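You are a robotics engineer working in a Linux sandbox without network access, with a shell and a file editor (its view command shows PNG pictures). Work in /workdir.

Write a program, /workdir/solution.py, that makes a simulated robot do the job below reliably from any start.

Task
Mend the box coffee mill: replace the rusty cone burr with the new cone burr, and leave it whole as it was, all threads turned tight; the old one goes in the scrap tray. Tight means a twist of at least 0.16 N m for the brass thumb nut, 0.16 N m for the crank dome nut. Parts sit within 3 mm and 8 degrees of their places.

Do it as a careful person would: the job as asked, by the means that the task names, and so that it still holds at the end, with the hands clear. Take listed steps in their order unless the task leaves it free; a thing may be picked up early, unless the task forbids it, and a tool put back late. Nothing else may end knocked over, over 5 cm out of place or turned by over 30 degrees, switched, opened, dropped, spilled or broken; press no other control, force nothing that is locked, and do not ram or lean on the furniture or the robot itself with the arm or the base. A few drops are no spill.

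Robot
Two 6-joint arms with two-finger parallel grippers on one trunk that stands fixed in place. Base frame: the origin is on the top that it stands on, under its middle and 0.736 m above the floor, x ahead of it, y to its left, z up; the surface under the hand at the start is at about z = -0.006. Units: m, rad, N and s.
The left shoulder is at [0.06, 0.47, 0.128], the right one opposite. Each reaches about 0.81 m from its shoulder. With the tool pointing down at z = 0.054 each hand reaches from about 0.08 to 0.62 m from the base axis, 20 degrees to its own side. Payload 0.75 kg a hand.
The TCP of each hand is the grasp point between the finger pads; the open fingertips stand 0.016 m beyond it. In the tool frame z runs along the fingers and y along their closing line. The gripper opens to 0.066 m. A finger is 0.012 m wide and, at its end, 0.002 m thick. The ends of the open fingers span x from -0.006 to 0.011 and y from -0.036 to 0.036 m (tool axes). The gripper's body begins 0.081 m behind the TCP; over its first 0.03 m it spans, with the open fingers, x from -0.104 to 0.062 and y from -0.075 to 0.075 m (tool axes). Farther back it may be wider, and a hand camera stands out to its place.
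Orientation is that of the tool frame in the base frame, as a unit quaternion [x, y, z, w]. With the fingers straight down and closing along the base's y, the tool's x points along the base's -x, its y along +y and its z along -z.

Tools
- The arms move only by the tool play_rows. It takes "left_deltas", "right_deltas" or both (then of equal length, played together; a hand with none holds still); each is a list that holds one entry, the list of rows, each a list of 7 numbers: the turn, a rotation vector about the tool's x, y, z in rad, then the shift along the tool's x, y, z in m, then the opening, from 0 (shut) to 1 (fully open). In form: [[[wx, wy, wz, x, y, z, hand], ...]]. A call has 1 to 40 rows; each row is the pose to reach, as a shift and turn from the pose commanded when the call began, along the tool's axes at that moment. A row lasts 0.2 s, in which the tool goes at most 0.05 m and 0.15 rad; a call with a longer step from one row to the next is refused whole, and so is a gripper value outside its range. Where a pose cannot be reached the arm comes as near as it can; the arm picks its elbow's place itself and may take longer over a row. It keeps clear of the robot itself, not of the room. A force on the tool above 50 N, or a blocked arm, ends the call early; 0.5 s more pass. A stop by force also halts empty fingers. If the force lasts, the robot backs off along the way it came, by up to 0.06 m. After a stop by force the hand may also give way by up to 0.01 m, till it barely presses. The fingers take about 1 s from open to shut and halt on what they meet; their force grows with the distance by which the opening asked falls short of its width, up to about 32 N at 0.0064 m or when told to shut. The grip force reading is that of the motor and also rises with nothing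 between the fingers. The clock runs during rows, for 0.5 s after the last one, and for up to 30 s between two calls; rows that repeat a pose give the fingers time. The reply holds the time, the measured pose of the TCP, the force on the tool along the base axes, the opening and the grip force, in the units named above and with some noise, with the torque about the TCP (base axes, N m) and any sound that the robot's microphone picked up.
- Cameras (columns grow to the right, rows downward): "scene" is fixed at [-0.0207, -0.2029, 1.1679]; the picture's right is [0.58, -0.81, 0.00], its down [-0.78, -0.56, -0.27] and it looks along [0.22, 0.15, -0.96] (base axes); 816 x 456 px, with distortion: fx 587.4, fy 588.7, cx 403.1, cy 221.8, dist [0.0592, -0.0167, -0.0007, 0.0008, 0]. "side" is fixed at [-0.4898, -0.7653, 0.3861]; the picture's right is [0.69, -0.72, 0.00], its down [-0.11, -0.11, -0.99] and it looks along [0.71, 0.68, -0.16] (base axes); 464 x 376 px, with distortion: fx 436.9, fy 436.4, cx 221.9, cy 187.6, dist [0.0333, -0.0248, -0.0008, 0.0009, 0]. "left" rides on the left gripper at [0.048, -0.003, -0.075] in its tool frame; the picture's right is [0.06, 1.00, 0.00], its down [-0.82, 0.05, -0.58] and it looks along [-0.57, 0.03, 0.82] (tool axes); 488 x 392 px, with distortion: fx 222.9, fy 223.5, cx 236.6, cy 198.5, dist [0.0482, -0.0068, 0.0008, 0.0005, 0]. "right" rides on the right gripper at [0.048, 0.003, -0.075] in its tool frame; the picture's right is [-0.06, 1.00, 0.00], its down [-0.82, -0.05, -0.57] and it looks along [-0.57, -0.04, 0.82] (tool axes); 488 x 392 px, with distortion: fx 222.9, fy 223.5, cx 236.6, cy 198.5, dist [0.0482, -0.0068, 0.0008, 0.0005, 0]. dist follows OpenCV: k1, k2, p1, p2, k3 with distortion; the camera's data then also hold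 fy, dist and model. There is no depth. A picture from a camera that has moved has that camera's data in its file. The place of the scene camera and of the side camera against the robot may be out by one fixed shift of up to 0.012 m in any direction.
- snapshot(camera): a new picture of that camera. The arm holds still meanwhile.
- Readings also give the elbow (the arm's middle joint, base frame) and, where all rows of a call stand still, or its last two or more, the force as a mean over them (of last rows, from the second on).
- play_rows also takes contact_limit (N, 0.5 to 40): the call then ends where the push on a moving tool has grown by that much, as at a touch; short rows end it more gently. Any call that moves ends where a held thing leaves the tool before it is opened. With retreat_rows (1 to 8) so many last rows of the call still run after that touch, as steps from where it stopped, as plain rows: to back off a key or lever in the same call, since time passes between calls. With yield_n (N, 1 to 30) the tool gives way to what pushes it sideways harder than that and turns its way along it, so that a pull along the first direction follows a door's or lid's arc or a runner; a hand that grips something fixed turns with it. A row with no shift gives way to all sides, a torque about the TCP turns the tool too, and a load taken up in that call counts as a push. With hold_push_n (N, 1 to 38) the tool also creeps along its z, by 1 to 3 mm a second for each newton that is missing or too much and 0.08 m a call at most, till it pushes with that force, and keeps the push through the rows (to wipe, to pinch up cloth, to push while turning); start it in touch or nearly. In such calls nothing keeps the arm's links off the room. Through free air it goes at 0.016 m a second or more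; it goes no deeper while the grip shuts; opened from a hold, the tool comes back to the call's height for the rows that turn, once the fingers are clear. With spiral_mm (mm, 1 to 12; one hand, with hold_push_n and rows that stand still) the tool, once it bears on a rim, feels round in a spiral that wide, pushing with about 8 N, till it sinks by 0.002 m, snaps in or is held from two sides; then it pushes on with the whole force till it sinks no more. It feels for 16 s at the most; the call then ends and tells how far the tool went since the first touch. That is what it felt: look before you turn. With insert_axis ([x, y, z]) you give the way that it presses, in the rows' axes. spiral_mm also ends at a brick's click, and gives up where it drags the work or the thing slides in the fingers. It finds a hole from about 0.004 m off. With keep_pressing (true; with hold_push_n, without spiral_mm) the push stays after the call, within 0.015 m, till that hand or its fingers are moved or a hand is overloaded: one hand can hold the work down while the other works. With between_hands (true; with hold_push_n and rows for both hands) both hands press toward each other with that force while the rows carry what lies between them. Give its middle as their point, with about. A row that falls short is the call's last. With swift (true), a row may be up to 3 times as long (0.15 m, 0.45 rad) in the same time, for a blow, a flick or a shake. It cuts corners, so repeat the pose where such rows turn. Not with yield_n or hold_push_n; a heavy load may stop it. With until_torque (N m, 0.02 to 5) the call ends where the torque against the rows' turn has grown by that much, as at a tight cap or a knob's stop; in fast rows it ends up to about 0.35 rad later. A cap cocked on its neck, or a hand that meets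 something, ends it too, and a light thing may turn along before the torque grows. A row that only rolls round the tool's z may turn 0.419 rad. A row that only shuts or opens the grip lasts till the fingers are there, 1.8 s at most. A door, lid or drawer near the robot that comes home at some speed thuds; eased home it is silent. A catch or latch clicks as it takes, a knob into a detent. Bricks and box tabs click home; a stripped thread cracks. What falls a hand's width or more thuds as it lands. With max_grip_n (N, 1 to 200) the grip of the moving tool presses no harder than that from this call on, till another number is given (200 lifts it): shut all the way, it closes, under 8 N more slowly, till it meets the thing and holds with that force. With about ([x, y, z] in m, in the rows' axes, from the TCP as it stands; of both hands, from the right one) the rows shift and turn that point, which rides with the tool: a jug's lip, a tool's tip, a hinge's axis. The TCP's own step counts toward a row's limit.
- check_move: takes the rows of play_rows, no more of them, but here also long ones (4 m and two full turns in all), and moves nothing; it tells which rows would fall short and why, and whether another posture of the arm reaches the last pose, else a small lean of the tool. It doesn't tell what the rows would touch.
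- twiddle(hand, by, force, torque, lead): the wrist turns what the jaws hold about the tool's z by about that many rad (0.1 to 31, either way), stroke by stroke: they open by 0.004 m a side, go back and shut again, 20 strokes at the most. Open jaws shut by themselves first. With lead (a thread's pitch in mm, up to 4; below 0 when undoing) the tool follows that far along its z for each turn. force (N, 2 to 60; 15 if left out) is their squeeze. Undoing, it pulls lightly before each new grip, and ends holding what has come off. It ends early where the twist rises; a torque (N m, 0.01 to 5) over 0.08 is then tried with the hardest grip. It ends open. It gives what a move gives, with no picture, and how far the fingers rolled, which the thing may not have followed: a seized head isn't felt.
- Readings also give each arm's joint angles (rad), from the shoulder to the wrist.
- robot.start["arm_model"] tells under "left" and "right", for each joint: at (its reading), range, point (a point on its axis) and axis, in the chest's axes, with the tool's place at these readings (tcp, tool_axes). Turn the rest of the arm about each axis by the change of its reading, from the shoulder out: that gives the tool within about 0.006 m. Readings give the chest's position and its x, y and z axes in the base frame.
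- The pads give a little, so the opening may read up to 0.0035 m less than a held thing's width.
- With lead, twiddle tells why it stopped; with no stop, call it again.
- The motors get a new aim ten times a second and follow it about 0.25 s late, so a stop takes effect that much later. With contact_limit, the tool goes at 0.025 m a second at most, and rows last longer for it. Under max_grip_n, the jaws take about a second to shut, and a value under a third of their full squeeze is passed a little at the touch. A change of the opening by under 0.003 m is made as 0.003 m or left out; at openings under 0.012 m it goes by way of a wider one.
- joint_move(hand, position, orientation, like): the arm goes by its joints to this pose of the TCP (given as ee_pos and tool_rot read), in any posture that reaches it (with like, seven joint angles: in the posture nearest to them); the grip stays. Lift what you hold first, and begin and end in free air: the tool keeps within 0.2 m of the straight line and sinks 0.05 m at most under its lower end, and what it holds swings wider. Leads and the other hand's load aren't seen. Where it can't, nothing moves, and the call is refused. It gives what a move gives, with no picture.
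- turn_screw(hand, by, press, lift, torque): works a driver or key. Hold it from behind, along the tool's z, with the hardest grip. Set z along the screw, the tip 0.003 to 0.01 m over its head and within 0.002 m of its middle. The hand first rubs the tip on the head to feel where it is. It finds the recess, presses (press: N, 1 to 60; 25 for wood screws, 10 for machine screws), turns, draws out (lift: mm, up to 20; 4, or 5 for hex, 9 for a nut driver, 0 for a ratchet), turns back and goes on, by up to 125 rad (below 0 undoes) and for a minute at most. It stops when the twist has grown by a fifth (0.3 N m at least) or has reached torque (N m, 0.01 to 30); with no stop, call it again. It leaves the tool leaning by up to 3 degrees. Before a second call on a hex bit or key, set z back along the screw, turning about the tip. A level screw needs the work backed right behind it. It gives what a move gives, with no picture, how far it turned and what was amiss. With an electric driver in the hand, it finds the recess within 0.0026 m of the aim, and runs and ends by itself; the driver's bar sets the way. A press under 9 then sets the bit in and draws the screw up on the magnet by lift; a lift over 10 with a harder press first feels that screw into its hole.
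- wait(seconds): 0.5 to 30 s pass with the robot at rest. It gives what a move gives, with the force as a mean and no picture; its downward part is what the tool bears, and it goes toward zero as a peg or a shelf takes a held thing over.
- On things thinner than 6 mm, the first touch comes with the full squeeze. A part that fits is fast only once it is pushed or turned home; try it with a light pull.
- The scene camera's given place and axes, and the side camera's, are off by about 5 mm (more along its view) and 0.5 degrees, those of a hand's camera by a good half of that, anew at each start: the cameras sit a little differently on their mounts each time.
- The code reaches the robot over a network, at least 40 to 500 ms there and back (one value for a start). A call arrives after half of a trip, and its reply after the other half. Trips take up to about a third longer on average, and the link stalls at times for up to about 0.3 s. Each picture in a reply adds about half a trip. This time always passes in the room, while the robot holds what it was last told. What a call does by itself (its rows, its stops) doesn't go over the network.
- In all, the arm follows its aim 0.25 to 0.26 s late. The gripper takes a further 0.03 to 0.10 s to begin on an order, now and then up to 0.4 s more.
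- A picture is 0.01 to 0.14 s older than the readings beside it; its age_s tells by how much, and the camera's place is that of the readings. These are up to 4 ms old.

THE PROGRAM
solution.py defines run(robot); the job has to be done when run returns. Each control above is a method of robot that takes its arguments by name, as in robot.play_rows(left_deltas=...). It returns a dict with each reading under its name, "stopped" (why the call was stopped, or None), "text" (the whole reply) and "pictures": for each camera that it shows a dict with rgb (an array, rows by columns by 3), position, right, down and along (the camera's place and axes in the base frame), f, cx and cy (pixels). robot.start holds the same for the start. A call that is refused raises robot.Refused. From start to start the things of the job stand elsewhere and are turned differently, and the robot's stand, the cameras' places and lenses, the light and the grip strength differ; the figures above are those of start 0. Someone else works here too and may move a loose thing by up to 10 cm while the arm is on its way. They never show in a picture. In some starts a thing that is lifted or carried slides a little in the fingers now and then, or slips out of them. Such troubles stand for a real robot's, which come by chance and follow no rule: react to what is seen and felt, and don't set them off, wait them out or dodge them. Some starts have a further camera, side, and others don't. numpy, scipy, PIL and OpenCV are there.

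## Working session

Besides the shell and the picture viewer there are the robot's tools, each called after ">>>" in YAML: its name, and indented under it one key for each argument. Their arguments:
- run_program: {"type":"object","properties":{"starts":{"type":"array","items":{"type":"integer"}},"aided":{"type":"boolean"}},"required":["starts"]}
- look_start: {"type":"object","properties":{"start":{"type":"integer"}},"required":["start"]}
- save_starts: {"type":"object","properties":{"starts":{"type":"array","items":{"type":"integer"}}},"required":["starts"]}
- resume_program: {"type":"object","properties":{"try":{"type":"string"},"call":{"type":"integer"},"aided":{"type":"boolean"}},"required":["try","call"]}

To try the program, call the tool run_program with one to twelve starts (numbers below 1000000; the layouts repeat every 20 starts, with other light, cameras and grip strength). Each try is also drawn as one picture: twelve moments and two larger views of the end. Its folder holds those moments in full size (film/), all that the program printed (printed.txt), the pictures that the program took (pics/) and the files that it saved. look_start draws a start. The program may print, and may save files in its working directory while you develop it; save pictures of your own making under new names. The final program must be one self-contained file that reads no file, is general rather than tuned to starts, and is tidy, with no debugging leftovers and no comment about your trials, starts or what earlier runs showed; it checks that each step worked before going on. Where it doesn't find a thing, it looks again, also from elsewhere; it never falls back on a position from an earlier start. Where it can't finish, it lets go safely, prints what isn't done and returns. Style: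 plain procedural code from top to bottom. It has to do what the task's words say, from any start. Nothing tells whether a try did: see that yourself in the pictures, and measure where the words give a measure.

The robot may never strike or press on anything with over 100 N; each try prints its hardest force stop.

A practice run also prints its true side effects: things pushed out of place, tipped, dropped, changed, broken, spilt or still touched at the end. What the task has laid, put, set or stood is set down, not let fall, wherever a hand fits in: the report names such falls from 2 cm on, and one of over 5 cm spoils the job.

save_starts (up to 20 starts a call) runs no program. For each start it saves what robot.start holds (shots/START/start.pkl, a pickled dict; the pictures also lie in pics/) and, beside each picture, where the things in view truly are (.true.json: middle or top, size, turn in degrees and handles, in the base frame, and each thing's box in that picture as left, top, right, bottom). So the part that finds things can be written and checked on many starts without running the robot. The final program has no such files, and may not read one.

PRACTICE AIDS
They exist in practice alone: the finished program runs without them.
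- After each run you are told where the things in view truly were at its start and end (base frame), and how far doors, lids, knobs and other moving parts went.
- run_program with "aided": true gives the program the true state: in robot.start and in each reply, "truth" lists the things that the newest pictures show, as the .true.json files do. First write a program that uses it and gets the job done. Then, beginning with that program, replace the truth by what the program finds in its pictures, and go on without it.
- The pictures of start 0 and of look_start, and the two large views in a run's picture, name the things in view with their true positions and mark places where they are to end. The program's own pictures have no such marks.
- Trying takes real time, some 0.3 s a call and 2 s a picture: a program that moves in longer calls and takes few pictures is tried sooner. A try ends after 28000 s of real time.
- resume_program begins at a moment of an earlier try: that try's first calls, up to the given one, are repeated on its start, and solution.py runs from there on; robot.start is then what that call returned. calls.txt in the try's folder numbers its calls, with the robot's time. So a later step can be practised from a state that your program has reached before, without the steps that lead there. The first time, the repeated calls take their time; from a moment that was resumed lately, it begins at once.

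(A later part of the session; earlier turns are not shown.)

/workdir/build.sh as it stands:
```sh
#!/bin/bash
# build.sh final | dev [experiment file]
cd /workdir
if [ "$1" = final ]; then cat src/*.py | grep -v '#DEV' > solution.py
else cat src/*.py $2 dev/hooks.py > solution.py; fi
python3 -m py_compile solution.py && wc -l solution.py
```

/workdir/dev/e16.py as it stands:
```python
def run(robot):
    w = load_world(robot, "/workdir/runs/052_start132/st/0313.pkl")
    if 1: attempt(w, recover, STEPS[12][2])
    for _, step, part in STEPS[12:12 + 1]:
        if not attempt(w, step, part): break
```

>>> run_program:
  starts: [140,141,142,143,144,145,146,147,148,149,150,121]

```text
start 140: the program ran to its end; ended at 1791 s after 903 calls; force stops 0; side effects: none; picture: runs/057_start140/film.png
truly, at the start (base frame, m): new cone burr middle [0.144, -0.113, 0.011], turned 177.0 degrees; ring burr middle [0.165, 0.066, 0.107], turned -86.0 degrees; bean hopper middle [0.165, 0.066, 0.127], turned -41.0 degrees; mill crank middle [0.117, 0.063, 0.19], turned -176.0 degrees; brass thumb nut middle [0.105, 0.118, 0.132], turned 177.0 degrees; brass thumb nut middle [0.225, 0.014, 0.132], turned 116.0 degrees; crank dome nut middle [0.165, 0.066, 0.192], turned -86.0 degrees; rusty cone burr middle [0.165, 0.066, 0.112], turned -86.0 degrees; scrap top [0.229, 0.372, -0.002], turned -74.0 degrees; scrap tray middle [0.229, 0.372, 0.008], turned -74.0 degrees; coffee mill leaflet middle [0.426, -0.227, 0.127], turned -87.0 degrees; burr card middle [0.174, -0.214, -0.004], turned -86.0 degrees; succulent middle [0.709, -0.628, 0.387], turned 94.0 degrees
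truly, at the end (base frame, m): new cone burr middle [0.18, 0.065, 0.112], turned -171.0 degrees; ring burr middle [0.18, 0.063, 0.107], turned -84.0 degrees; bean hopper middle [0.18, 0.064, 0.126], turned -39.0 degrees; mill crank middle [0.132, 0.059, 0.19], turned -174.0 degrees; brass thumb nut middle [0.118, 0.114, 0.13], turned 136.0 degrees; brass thumb nut middle [0.242, 0.016, 0.131], turned 142.0 degrees; crank dome nut middle [0.18, 0.065, 0.192], turned 77.0 degrees; rusty cone burr middle [0.227, 0.371, 0.015], turned -16.0 degrees; scrap top [0.229, 0.372, -0.002], turned -74.0 degrees; scrap tray middle [0.229, 0.372, 0.008], turned -74.0 degrees; coffee mill leaflet middle [0.426, -0.227, 0.127], turned -87.0 degrees; burr card middle [0.174, -0.214, -0.004], turned -86.0 degrees
truly, parts that move: box mill drawer slides from 0 (shut) to 79 (open) mm: 0 at the start, 0 to 0 on the way, 0 at the end
Trouble: the crank has slipped out of the fingers
Trouble: the crank is not where it was expected
The mill is mended.

start 141: the program ran to its end; ended at 1888 s after 794 calls; force stops 0; side effects: none; picture: runs/057_start141/film.png
truly, at the start (base frame, m): new cone burr middle [0.175, -0.179, 0.014], turned -164.0 degrees; ring burr middle [0.236, -0.037, 0.11], turned -95.0 degrees; bean hopper middle [0.236, -0.037, 0.129], turned -50.0 degrees; mill crank middle [0.188, -0.033, 0.192], turned 175.0 degrees; brass thumb nut middle [0.186, 0.023, 0.135], turned 175.0 degrees; brass thumb nut middle [0.286, -0.098, 0.134], turned -168.0 degrees; crank dome nut middle [0.236, -0.037, 0.194], turned -95.0 degrees; rusty cone burr middle [0.236, -0.037, 0.114], turned -95.0 degrees; scrap top [0.343, 0.215, 0.001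], turned -115.0 degrees; box coffee mill middle [0.236, -0.037, 0.096], turned -95.0 degrees; box mill drawer middle [0.221, -0.036, 0.028], slid to 0.0 (shut 0.0, open 0.079); coffee mill leaflet middle [0.462, -0.353, 0.136], turned -99.0 degrees; scrap tray middle [0.343, 0.215, 0.011], turned -115.0 degrees; burr card middle [0.2, -0.315, -0.001], turned -95.0 degrees; water flask middle [0.01, 0.124, 0.04], turned -104.0 degrees
truly, at the end (base frame, m): new cone burr middle [0.246, -0.04, 0.114], turned 173.0 degrees; ring burr middle [0.245, -0.042, 0.11], turned -97.0 degrees; bean hopper middle [0.245, -0.041, 0.129], turned -53.0 degrees; mill crank middle [0.198, -0.034, 0.192], turned 172.0 degrees; brass thumb nut middle [0.197, 0.022, 0.132], turned -87.0 degrees; brass thumb nut middle [0.293, -0.103, 0.133], turned -169.0 degrees; crank dome nut middle [0.245, -0.04, 0.194], turned -57.0 degrees; rusty cone burr middle [0.348, 0.215, 0.018], turned -175.0 degrees; scrap top [0.343, 0.215, 0.001], turned -115.0 degrees; coffee mill leaflet middle [0.462, -0.353, 0.136], turned -99.0 degrees; burr card middle [0.2, -0.315, -0.001], turned -95.0 degrees; scrap tray middle [0.343, 0.215, 0.011], turned -115.0 degrees
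truly, parts that move: box mill drawer slides from 0 (shut) to 79 (open) mm: 0 at the start, 0 to 0 on the way, 0 at the end
The mill is mended.

start 142: the program ran to its end; ended at 2064 s after 828 calls; force stops 0; side effects: none; picture: runs/057_start142/film.png
truly, at the start (base frame, m): new cone burr middle [0.304, -0.19, 0.006], turned 173.0 degrees; ring burr middle [0.21, -0.039, 0.094], turned -91.0 degrees; bean hopper middle [0.21, -0.039, 0.112], turned -46.0 degrees; mill crank middle [0.166, -0.039, 0.17], turned 179.0 degrees; brass thumb nut middle [0.16, 0.013, 0.118], turned -58.0 degrees; brass thumb nut middle [0.261, -0.091, 0.117], turned -76.0 degrees; crank dome nut middle [0.21, -0.039, 0.172], turned -91.0 degrees; rusty cone burr middle [0.21, -0.039, 0.099], turned -91.0 degrees; scrap top [0.239, 0.245, -0.005], turned -112.0 degrees; coffee mill leaflet middle [0.473, -0.223, 0.133], turned -87.0 degrees; box coffee mill middle [0.21, -0.039, 0.082], turned -91.0 degrees; box mill drawer middle [0.196, -0.039, 0.019], slid to 0.0 (shut 0.0, open 0.073); scrap tray middle [0.239, 0.245, 0.006], turned -112.0 degrees; burr card middle [0.196, -0.319, -0.007], turned -91.0 degrees; water flask middle [-0.028, 0.105, 0.03], turned -99.0 degrees
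truly, at the end (base frame, m): new cone burr middle [0.224, -0.043, 0.099], turned 89.0 degrees; ring burr middle [0.224, -0.042, 0.094], turned -91.0 degrees; bean hopper middle [0.224, -0.043, 0.112], turned -46.0 degrees; mill crank middle [0.18, -0.042, 0.17], turned 179.0 degrees; brass thumb nut middle [0.173, 0.009, 0.115], turned -15.0 degrees; brass thumb nut middle [0.274, -0.095, 0.116], turned 15.0 degrees; crank dome nut middle [0.224, -0.043, 0.172], turned 104.0 degrees; rusty cone burr middle [0.246, 0.239, 0.01], turned -37.0 degrees; scrap top [0.239, 0.244, -0.005], turned -112.0 degrees; burr card middle [0.196, -0.319, -0.007], turned -91.0 degrees; scrap tray middle [0.239, 0.244, 0.006], turned -112.0 degrees; coffee mill leaflet middle [0.473, -0.223, 0.133], turned -87.0 degrees
truly, parts that move: box mill drawer slides from 0 (shut) to 73 (open) mm: 0 at the start, 0 to 0 on the way, 0 at the end
Trouble: the rusty burr has slipped out of the fingers
The mill is mended.

start 143: the program ran to its end; ended at 1781 s after 829 calls; force stops 0; side effects: none; picture: runs/057_start143/film.png
truly, at the start (base frame, m): new cone burr middle [0.165, -0.258, 0.014], turned -74.0 degrees; ring burr middle [0.17, 0.059, 0.103], turned -99.0 degrees; bean hopper middle [0.17, 0.059, 0.121], turned -54.0 degrees; mill crank middle [0.125, 0.066, 0.182], turned 171.0 degrees; brass thumb nut middle [0.125, 0.12, 0.125], turned 8.0 degrees; brass thumb nut middle [0.215, -0.002, 0.126], turned 1.0 degrees; crank dome nut middle [0.17, 0.059, 0.184], turned -99.0 degrees; rusty cone burr middle [0.17, 0.059, 0.107], turned -99.0 degrees; scrap top [0.21, 0.238, -0.002], turned -94.0 degrees; box coffee mill middle [0.17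, 0.059, 0.09], turned -99.0 degrees; scrap tray middle [0.21, 0.238, 0.009], turned -94.0 degrees; box mill drawer middle [0.156, 0.061, 0.023], slid to 0.0 (shut 0.0, open 0.076); coffee mill leaflet middle [0.416, -0.158, 0.126], turned -97.0 degrees; burr card middle [0.133, -0.225, -0.004], turned -108.0 degrees
truly, at the end (base frame, m): new cone burr middle [0.183, 0.049, 0.107], turned -99.0 degrees; ring burr middle [0.183, 0.048, 0.103], turned -98.0 degrees; bean hopper middle [0.183, 0.049, 0.121], turned -54.0 degrees; mill crank middle [0.138, 0.056, 0.182], turned 171.0 degrees; brass thumb nut middle [0.138, 0.11, 0.124], turned -43.0 degrees; brass thumb nut middle [0.228, -0.012, 0.125], turned -18.0 degrees; crank dome nut middle [0.183, 0.049, 0.184], turned -163.0 degrees; rusty cone burr middle [0.209, 0.238, 0.014], turned -19.0 degrees; scrap top [0.21, 0.238, -0.002], turned -94.0 degrees; scrap tray middle [0.21, 0.238, 0.009], turned -94.0 degrees; burr card middle [0.133, -0.225, -0.004], turned -108.0 degrees; coffee mill leaflet middle [0.416, -0.158, 0.126], turned -97.0 degrees
truly, parts that move: box mill drawer slides from 0 (shut) to 76 (open) mm: 0 at the start, 0 to 0 on the way, 0 at the end
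The mill is mended.

start 144: the program ran to its end; ended at 2919 s after 1367 calls; force stops 0; side effects: none; picture: runs/057_start144/film.png
truly, at the start (base frame, m): new cone burr middle [0.472, 0.077, 0.009], turned 8.0 degrees; ring burr middle [0.272, 0.018, 0.103], turned -81.0 degrees; bean hopper middle [0.272, 0.018, 0.122], turned -36.0 degrees; mill crank middle [0.226, 0.011, 0.184], turned -171.0 degrees; brass thumb nut middle [0.21, 0.064, 0.127], turned 110.0 degrees; brass thumb nut middle [0.335, -0.028, 0.127], turned -135.0 degrees; crank dome nut middle [0.272, 0.018, 0.186], turned -81.0 degrees; rusty cone burr middle [0.272, 0.018, 0.108], turned -81.0 degrees; scrap top [0.24, 0.332, -0.004], turned -42.0 degrees; box coffee mill middle [0.272, 0.018, 0.09], turned -81.0 degrees; box mill drawer middle [0.257, 0.016, 0.022], slid to 0.0 (shut 0.0, open 0.077); scrap tray middle [0.24, 0.332, 0.006], turned -42.0 degrees; burr card middle [0.305, -0.26, -0.005], turned -81.0 degrees; water flask middle [0.014, 0.12, 0.031], turned -90.0 degrees
truly, at the end (base frame, m): new cone burr middle [0.262, 0.025, 0.108], turned 92.0 degrees; ring burr middle [0.262, 0.027, 0.103], turned -87.0 degrees; bean hopper middle [0.262, 0.025, 0.122], turned -42.0 degrees; mill crank middle [0.214, 0.022, 0.179], turned -176.0 degrees; brass thumb nut middle [0.204, 0.076, 0.125], turned -105.0 degrees; brass thumb nut middle [0.32, -0.026, 0.126], turned 155.0 degrees; crank dome nut middle [0.257, 0.007, 0.143], turned 147.0 degrees; rusty cone burr middle [0.239, 0.337, 0.012], turned 17.0 degrees; scrap top [0.24, 0.332, -0.004], turned -42.0 degrees; scrap tray middle [0.24, 0.332, 0.006], turned -42.0 degrees; burr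 card middle [0.305, -0.26, -0.005], turned -81.0 degrees
truly, parts that move: box mill drawer slides from 0 (shut) to 77 (open) mm: 0 at the start, 0 to 0 on the way, 0 at the end
Trouble: the dome nut has slipped out of the fingers
Trouble: the dome nut does not go on
Trouble: the dome nut does not go on
Trouble: the dome nut does not go on
Trouble: the dome nut does not go on
Trouble: the dome nut does not go on
Trouble: the dome nut does not go on
Trouble: the dome nut does not go on
Trouble: the dome nut does not go on
Not done: fit the dome nut; take the hands away

start 145: the program ran to its end; ended at 1832 s after 868 calls; force stops 0; side effects: cm box was pushed out of place; picture: runs/057_start145/film.png
truly, at the start (base frame, m): new cone burr middle [0.251, -0.35, 0.014], turned -111.0 degrees; ring burr middle [0.183, 0.024, 0.101], turned -80.0 degrees; bean hopper middle [0.183, 0.024, 0.119], turned -35.0 degrees; mill crank middle [0.14, 0.016, 0.176], turned -170.0 degrees; brass thumb nut middle [0.124, 0.065, 0.123], turned 139.0 degrees; brass thumb nut middle [0.242, -0.017, 0.123], turned 2.0 degrees; crank dome nut middle [0.183, 0.024, 0.178], turned -80.0 degrees; rusty cone burr middle [0.183, 0.024, 0.106], turned -80.0 degrees; scrap top [0.025, 0.22, 0.004], turned -70.0 degrees; box coffee mill middle [0.183, 0.024, 0.089], turned -80.0 degrees; coffee mill leaflet middle [0.467, -0.196, 0.142], turned -82.0 degrees; box mill drawer middle [0.169, 0.021, 0.027], slid to 0.0 (shut 0.0, open 0.071); burr card middle [0.224, -0.253, 0.001], turned -80.0 degrees; scrap tray middle [0.025, 0.22, 0.014], turned -70.0 degrees
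truly, at the end (base frame, m): new cone burr middle [0.213, 0.066, 0.106], turned -163.0 degrees; ring burr middle [0.212, 0.067, 0.101], turned -73.0 degrees; bean hopper middle [0.213, 0.066, 0.118], turned -29.0 degrees; mill crank middle [0.171, 0.054, 0.176], turned -163.0 degrees; brass thumb nut middle [0.149, 0.1, 0.122], turned 168.0 degrees; brass thumb nut middle [0.276, 0.033, 0.122], turned -59.0 degrees; crank dome nut middle [0.212, 0.066, 0.178], turned 63.0 degrees; rusty cone burr middle [0.024, 0.22, 0.018], turned -144.0 degrees; scrap top [0.025, 0.22, 0.004], turned -70.0 degrees; burr card middle [0.224, -0.253, 0.001], turned -80.0 degrees; coffee mill leaflet middle [0.467, -0.196, 0.142], turned -82.0 degrees; scrap tray middle [0.025, 0.22, 0.014], turned -70.0 degrees
truly, parts that move: box mill drawer slides from 0 (shut) to 71 (open) mm: 0 at the start, 0 to 0 on the way, 0 at the end
Trouble: the mill is not where it was expected
The mill is mended.

start 146: the program ran to its end; ended at 1849 s after 826 calls; force stops 0; side effects: none; picture: runs/057_start146/film.png
truly, at the start (base frame, m): new cone burr middle [0.364, 0.114, 0.014], turned -139.0 degrees; ring burr middle [0.176, 0.0, 0.102], turned -81.0 degrees; bean hopper middle [0.176, 0.0, 0.12], turned -36.0 degrees; mill crank middle [0.133, -0.006, 0.178], turned -171.0 degrees; brass thumb nut middle [0.118, 0.043, 0.125], turned -48.0 degrees; brass thumb nut middle [0.234, -0.042, 0.123], turned -81.0 degrees; crank dome nut middle [0.176, 0.0, 0.18], turned -81.0 degrees; rusty cone burr middle [0.176, 0.0, 0.107], turned -81.0 degrees; scrap top [0.233, 0.167, 0.003], turned -90.0 degrees; scrap tray middle [0.233, 0.167, 0.013],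 turned -90.0 degrees; box coffee mill middle [0.176, 0.0, 0.09], turned -81.0 degrees; coffee mill leaflet middle [0.464, -0.236, 0.134], turned -94.0 degrees; box mill drawer middle [0.162, -0.002, 0.027], slid to 0.0 (shut 0.0, open 0.072); burr card middle [0.209, -0.278, 0.001], turned -81.0 degrees
truly, at the end (base frame, m): new cone burr middle [0.203, -0.009, 0.107], turned 161.0 degrees; ring burr middle [0.204, -0.008, 0.102], turned -109.0 degrees; bean hopper middle [0.203, -0.009, 0.12], turned -65.0 degrees; mill crank middle [0.162, 0.006, 0.178], turned 160.0 degrees; brass thumb nut middle [0.172, 0.057, 0.123], turned -137.0 degrees; brass thumb nut middle [0.234, -0.073, 0.123], turned 93.0 degrees; crank dome nut middle [0.203, -0.008, 0.18], turned -153.0 degrees; rusty cone burr middle [0.233, 0.164, 0.018], turned -16.0 degrees; scrap top [0.233, 0.167, 0.003], turned -90.0 degrees; burr card middle [0.209, -0.278, 0.001], turned -81.0 degrees; coffee mill leaflet middle [0.464, -0.236, 0.134], turned -94.0 degrees; scrap tray middle [0.233, 0.167, 0.013], turned -90.0 degrees
truly, parts that move: box mill drawer slides from 0 (shut) to 72 (open) mm: 0 at the start, 0 to 0 on the way, 0 at the end
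The mill is mended.

start 147: the program ran to its end; ended at 1730 s after 876 calls; force stops 0; side effects: none; picture: runs/057_start147/film.png
truly, at the start (base frame, m): new cone burr middle [0.222, -0.187, 0.011], turned -119.0 degrees; ring burr middle [0.247, -0.001, 0.098], turned -104.0 degrees; bean hopper middle [0.247, -0.001, 0.116], turned -59.0 degrees; mill crank middle [0.204, 0.01, 0.173], turned 166.0 degrees; brass thumb nut middle [0.21, 0.061, 0.121], turned 107.0 degrees; brass thumb nut middle [0.283, -0.063, 0.12], turned 91.0 degrees; crank dome nut middle [0.246, -0.001, 0.175], turned -104.0 degrees; rusty cone burr middle [0.247, -0.001, 0.103], turned -104.0 degrees; scrap top [0.281, 0.23, 0.0], turned -133.0 degrees; box coffee mill middle [0.247, -0.001, 0.086], turned -104.0 degrees; coffee mill leaflet middle [0.412, -0.224, 0.129], turned -104.0 degrees; box mill drawer middle [0.233, 0.003, 0.023], slid to 0.0 (shut 0.0, open 0.072); scrap tray middle [0.281, 0.23, 0.011], turned -133.0 degrees; water flask middle [0.049, 0.195, 0.04], turned -113.0 degrees; burr card middle [0.167, -0.269, -0.002], turned -104.0 degrees
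truly, at the end (base frame, m): new cone burr middle [0.243, -0.006, 0.103], turned -20.0 degrees; ring burr middle [0.243, -0.006, 0.098], turned -112.0 degrees; bean hopper middle [0.243, -0.006, 0.116], turned -65.0 degrees; mill crank middle [0.203, 0.008, 0.173], turned 160.0 degrees; brass thumb nut middle [0.213, 0.059, 0.119], turned -109.0 degrees; brass thumb nut middle [0.274, -0.071, 0.119], turned -44.0 degrees; crank dome nut middle [0.243, -0.006, 0.175], turned 31.0 degrees; rusty cone burr middle [0.283, 0.228, 0.015], turned -74.0 degrees; scrap top [0.281, 0.23, 0.0], turned -133.0 degrees; coffee mill leaflet middle [0.412, -0.224, 0.129], turned -104.0 degrees; burr card middle [0.167, -0.269, -0.002], turned -104.0 degrees; scrap tray middle [0.281, 0.23, 0.011], turned -133.0 degrees; water flask middle [0.049, 0.195, 0.04], turned -113.0 degrees
truly, parts that move: box mill drawer slides from 0 (shut) to 72 (open) mm: 0 at the start, 0 to 0.1 on the way, 0.1 at the end
Trouble: the ring burr has slipped out of the fingers
Trouble: the hopper is not where it was expected
Trouble: the hopper is not where it was expected
The mill is mended.

start 148: the program ran to its end; ended at 1721 s after 796 calls; force stops 0; side effects: none; picture: runs/057_start148/film.png
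truly, at the start (base frame, m): new cone burr middle [0.127, -0.27, 0.013], turned -134.0 degrees; ring burr middle [0.16, -0.045, 0.105], turned -60.0 degrees; bean hopper middle [0.161, -0.045, 0.124], turned -15.0 degrees; mill crank middle [0.121, -0.068, 0.185], turned -150.0 degrees; brass thumb nut middle [0.087, -0.025, 0.129], turned 118.0 degrees; brass thumb nut middle [0.234, -0.064, 0.128], turned -60.0 degrees; crank dome nut middle [0.16, -0.045, 0.187], turned -60.0 degrees; rusty cone burr middle [0.16, -0.045, 0.11], turned -60.0 degrees; scrap top [0.134, 0.172, 0.001], turned -45.0 degrees; coffee mill leaflet middle [0.455, -0.128, 0.133], turned -58.0 degrees; burr card middle [0.292, -0.292, -0.001], turned -60.0 degrees; box coffee mill middle [0.16, -0.045, 0.093], turned -60.0 degrees; box mill drawer middle [0.148, -0.052, 0.026], slid to 0.0 (shut 0.0, open 0.076)
truly, at the end (base frame, m): new cone burr middle [0.161, -0.05, 0.11], turned 25.0 degrees; ring burr middle [0.161, -0.05, 0.105], turned -66.0 degrees; bean hopper middle [0.162, -0.05, 0.124], turned -21.0 degrees; mill crank middle [0.12, -0.069, 0.185], turned -156.0 degrees; brass thumb nut middle [0.09, -0.023, 0.127], turned 153.0 degrees; brass thumb nut middle [0.233, -0.077, 0.128], turned 133.0 degrees; crank dome nut middle [0.162, -0.05, 0.187], turned 177.0 degrees; rusty cone burr middle [0.138, 0.173, 0.017], turned 15.0 degrees; scrap top [0.134, 0.172, 0.001], turned -45.0 degrees; burr card middle [0.292, -0.292, -0.001], turned -60.0 degrees; scrap tray middle [0.134, 0.172, 0.011], turned -45.0 degrees
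truly, parts that move: box mill drawer slides from 0 (shut) to 76 (open) mm: 0 at the start, 0 to 0 on the way, 0 at the end
The mill is mended.

start 149: the program ran to its end; ended at 1781 s after 741 calls; force stops 0; side effects: none; picture: runs/057_start149/film.png
truly, at the start (base frame, m): new cone burr middle [0.314, -0.19, 0.008], turned 159.0 degrees; ring burr middle [0.187, -0.073, 0.099], turned -53.0 degrees; bean hopper middle [0.187, -0.073, 0.118], turned -8.0 degrees; mill crank middle [0.15, -0.1, 0.178], turned -143.0 degrees; brass thumb nut middle [0.113, -0.062, 0.121], turned -53.0 degrees; brass thumb nut middle [0.261, -0.084, 0.121], turned -53.0 degrees; crank dome nut middle [0.187, -0.073, 0.179], turned -53.0 degrees; rusty cone burr middle [0.187, -0.073, 0.104], turned -53.0 degrees; scrap top [0.054, 0.19, -0.004], turned -76.0 degrees; burr card middle [0.347, -0.303, -0.006], turned -53.0 degrees; box coffee mill middle [0.187, -0.073, 0.087], turned -53.0 degrees; box mill drawer middle [0.175, -0.082, 0.021], slid to 0.0 (shut 0.0, open 0.075); coffee mill leaflet middle [0.565, -0.076, 0.115], turned -55.0 degrees
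truly, at the end (base frame, m): new cone burr middle [0.197, -0.075, 0.104], turned -51.0 degrees; ring burr middle [0.196, -0.076, 0.099], turned -51.0 degrees; bean hopper middle [0.197, -0.075, 0.117], turned -7.0 degrees; mill crank middle [0.162, -0.103, 0.178], turned -142.0 degrees; brass thumb nut middle [0.122, -0.066, 0.121], turned 60.0 degrees; brass thumb nut middle [0.271, -0.083, 0.121], turned -23.0 degrees; crank dome nut middle [0.197, -0.075, 0.179], turned -157.0 degrees; rusty cone burr middle [0.052, 0.187, 0.012], turned -17.0 degrees; scrap top [0.054, 0.19, -0.004], turned -76.0 degrees; burr card middle [0.347, -0.303, -0.006], turned -53.0 degrees; scrap tray middle [0.054, 0.19, 0.006], turned -76.0 degrees
truly, parts that move: box mill drawer slides from 0 (shut) to 75 (open) mm: 0 at the start, 0 to 0 on the way, 0 at the end
The mill is mended.

start 150: the program ran to its end; ended at 1927 s after 813 calls; force stops 0; side effects: none; picture: runs/057_start150/film.png
truly, at the start (base frame, m): new cone burr middle [0.298, -0.03, 0.011], turned -125.0 degrees; ring burr middle [0.158, -0.002, 0.103], turned -77.0 degrees; bean hopper middle [0.158, -0.002, 0.121], turned -32.0 degrees; mill crank middle [0.113, -0.012, 0.181], turned -167.0 degrees; brass thumb nut middle [0.094, 0.038, 0.125], turned -77.0 degrees; brass thumb nut middle [0.221, -0.041, 0.125], turned -106.0 degrees; crank dome nut middle [0.158, -0.002, 0.183], turned -77.0 degrees; rusty cone burr middle [0.158, -0.002, 0.107], turned -77.0 degrees; scrap top [0.091, 0.218, -0.001], turned -79.0 degrees; box coffee mill middle [0.158, -0.002, 0.09], turned -77.0 degrees; box mill drawer middle [0.143, -0.005, 0.024], slid to 0.0 (shut 0.0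, open 0.075); coffee mill leaflet middle [0.425, -0.276, 0.127], turned -88.0 degrees; scrap tray middle [0.091, 0.218, 0.01], turned -79.0 degrees; burr card middle [0.211, -0.277, -0.003], turned -77.0 degrees
truly, at the end (base frame, m): new cone burr middle [0.172, -0.008, 0.107], turned -174.0 degrees; ring burr middle [0.172, -0.009, 0.102], turned -84.0 degrees; bean hopper middle [0.172, -0.008, 0.121], turned -39.0 degrees; mill crank middle [0.127, -0.013, 0.181], turned -174.0 degrees; brass thumb nut middle [0.113, 0.039, 0.124], turned 148.0 degrees; brass thumb nut middle [0.231, -0.054, 0.125], turned -104.0 degrees; crank dome nut middle [0.172, -0.008, 0.183], turned 86.0 degrees; rusty cone burr middle [0.091, 0.217, 0.015], turned -139.0 degrees; scrap top [0.091, 0.218, -0.001], turned -79.0 degrees; coffee mill leaflet middle [0.425, -0.276, 0.127], turned -88.0 degrees; burr card middle [0.211, -0.277, -0.003], turned -77.0 degrees; scrap tray middle [0.091, 0.218, 0.01], turned -79.0 degrees
truly, parts that move: box mill drawer slides from 0 (shut) to 75 (open) mm: 0 at the start, 0 to 0 on the way, 0 at the end
The mill is mended.

start 121: the program ran to its end; ended at 1934 s after 932 calls; force stops 0; side effects: none; picture: runs/057_start121/film.png
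truly, at the start (base frame, m): new cone burr middle [0.175, -0.179, 0.014], turned -164.0 degrees; ring burr middle [0.236, -0.037, 0.11], turned -95.0 degrees; bean hopper middle [0.236, -0.037, 0.129], turned -50.0 degrees; mill crank middle [0.188, -0.033, 0.192], turned 175.0 degrees; brass thumb nut middle [0.186, 0.023, 0.135], turned 175.0 degrees; brass thumb nut middle [0.286, -0.098, 0.134], turned -168.0 degrees; crank dome nut middle [0.236, -0.037, 0.194], turned -95.0 degrees; rusty cone burr middle [0.236, -0.037, 0.114], turned -95.0 degrees; scrap top [0.343, 0.215, 0.001], turned -115.0 degrees; box coffee mill middle [0.236, -0.037, 0.096], turned -95.0 degrees; coffee mill leaflet middle [0.462, -0.353, 0.136], turned -99.0 degrees; box mill drawer middle [0.221, -0.036, 0.028], slid to 0.0 (shut 0.0, open 0.079); scrap tray middle [0.343, 0.215, 0.011], turned -115.0 degrees; burr card middle [0.2, -0.315, -0.001], turned -95.0 degrees; water flask middle [0.01, 0.124, 0.04], turned -104.0 degrees
truly, at the end (base frame, m): new cone burr middle [0.232, -0.038, 0.114], turned 171.0 degrees; ring burr middle [0.233, -0.039, 0.11], turned -99.0 degrees; bean hopper middle [0.231, -0.038, 0.129], turned -54.0 degrees; mill crank middle [0.184, -0.03, 0.192], turned 170.0 degrees; brass thumb nut middle [0.185, 0.025, 0.132], turned 39.0 degrees; brass thumb nut middle [0.278, -0.102, 0.133], turned -114.0 degrees; crank dome nut middle [0.231, -0.038, 0.194], turned -64.0 degrees; rusty cone burr middle [0.347, 0.213, 0.018], turned -40.0 degrees; scrap top [0.343, 0.215, 0.001], turned -115.0 degrees; coffee mill leaflet middle [0.462, -0.353, 0.136], turned -99.0 degrees; burr card middle [0.2, -0.315, -0.001], turned -95.0 degrees; scrap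 tray middle [0.343, 0.215, 0.011], turned -115.0 degrees
truly, parts that move: box mill drawer slides from 0 (shut) to 79 (open) mm: 0 at the start, 0 to 0 on the way, 0 at the end
Trouble: the crank is not where it was expected
Trouble: the crank is not where it was expected
Trouble: the crank is not where it was expected
The mill is mended.
```

```bash
cd /workdir && ls && ls runs | tail -30 && wc -l src/*.py && cat tmp/drift.py && cat tmp/sum.sh tmp/sh.sh tmp/mk.sh
```

```text
__pycache__
build.sh
dev
pics
runs
shots
solution.py
src
start0
tmp
052_start129
052_start131
052_start132
052_start134
052_start137
053_start121
054_start121
055_start113
055_start117
055_start119
055_start121
055_start128
055_start129
055_start134
055_start82
055_start87
055_start89
056_start132
057_start121
057_start140
057_start141
057_start142
057_start143
057_start144
057_start145
057_start146
057_start147
057_start148
057_start149
057_start150
   31 src/00_head.py
   79 src/10_pose.py
  111 src/20_model.py
  232 src/30_fit.py
  263 src/40_state.py
  187 src/50_move.py
  178 src/60_find.py
  212 src/70_plan.py
  491 src/80_work.py
  163 src/90_run.py
 1947 total
import sys,glob,re,numpy as np
for d in sorted(glob.glob(f'/workdir/runs/{sys.argv[1]}_*')):
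    last=None; fn=''; acc={}
    for l in open(d+'/log.txt'):
        m=re.search(r'>> (undo_nut|do_up_nut|lift_off|slide_on|feel_for_pin) \w+ (\w+)',l)
        if m: fn=m[1][:4]+'-'+m[2][:4]
        m=re.search(r'see . mill OK.*\[([^\]]*)\] yaw (\S+)',l)
        if m:
            p=np.array([float(x) for x in m[1].split()][:2]+[float(m[2])])
            if last is not None and fn: acc[fn]=acc.get(fn,0)+p-last
            last=p
    print(d[-2:],'; '.join(f"{k} {v[0]:.0f},{v[1]:.0f},{v[2]:.0f}d" for k,v in acc.items() if np.hypot(*v[:2])>4 or abs(v[2])>2.5),'TOTAL',np.round(sum(acc.values())))
#!/bin/bash
# sum.sh 031
for d in /workdir/runs/$1_*; do echo "== $(basename $d) $(tail -1 $d/log.txt | cut -c1-26) $(grep -c 'out of reach' $d/log.txt) oor; plans $(grep '] plan' $d/log.txt | sed 's/.* \([lr]\)[a-z]* cost \([0-9inf]*\).* lean \([0-9]*\) .*/\1\2\/\3/; s/\/0$//' | tr '\n' ' ')"
grep TROUBLE $d/log.txt | sed "s/ [0-9]*s\] TROUBLE//; s/'attempt', //; s/'//g" | cut -c1-170
awk '/>> (get_past_ledge|feel_for_pin)/{printf " | %s:", $6} /BEAR/{printf "b"} /spiral_mm/{printf "s"} />> do_up_nut/{u=1} />> (undo_nut|screw_on|fit_part)/{u=0} /RECHECK/{u=1;printf " | RE"} u&&/until_torque/{printf (/stopped/?"!":".")} u&&/twists/{sub(/.*twists/,""); gsub(/\.[0-9]*/,""); gsub(/ +/," "); sub(/\[ ?0 /,"["); sub(/ \]/,"]"); printf "%s",$0}' $d/log.txt; echo; done
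#!/bin/bash
awk -v a=$2 -v b=$3 '{n=substr($1,2)+0} n>=a&&n<=b' /workdir/runs/$1/log.txt | sed "s/play_rows//; s/{'spiral_mm.*]} p/SPIRAL p/; s/{'hold.*]} p/PUSH p/; s/ lean \[0. 0.\] s.*//; s/q6.*!/!/; s/ q6.*//; s/ [0-9]*s\]/]/; s/  */ /g" | cut -c1-140
#!/bin/bash
# mk.sh run call first last [recover]
cat > /workdir/dev/e16.py <<X
def run(robot):
    w = load_world(robot, "/workdir/runs/$1/st/$(printf %04d $2).pkl")
    if ${5:-0}: attempt(w, recover, STEPS[$3][2])
    for _, step, part in STEPS[$3:$4 + 1]:
        if not attempt(w, step, part): break
X
cd /workdir; ./build.sh dev dev/e16.py
```

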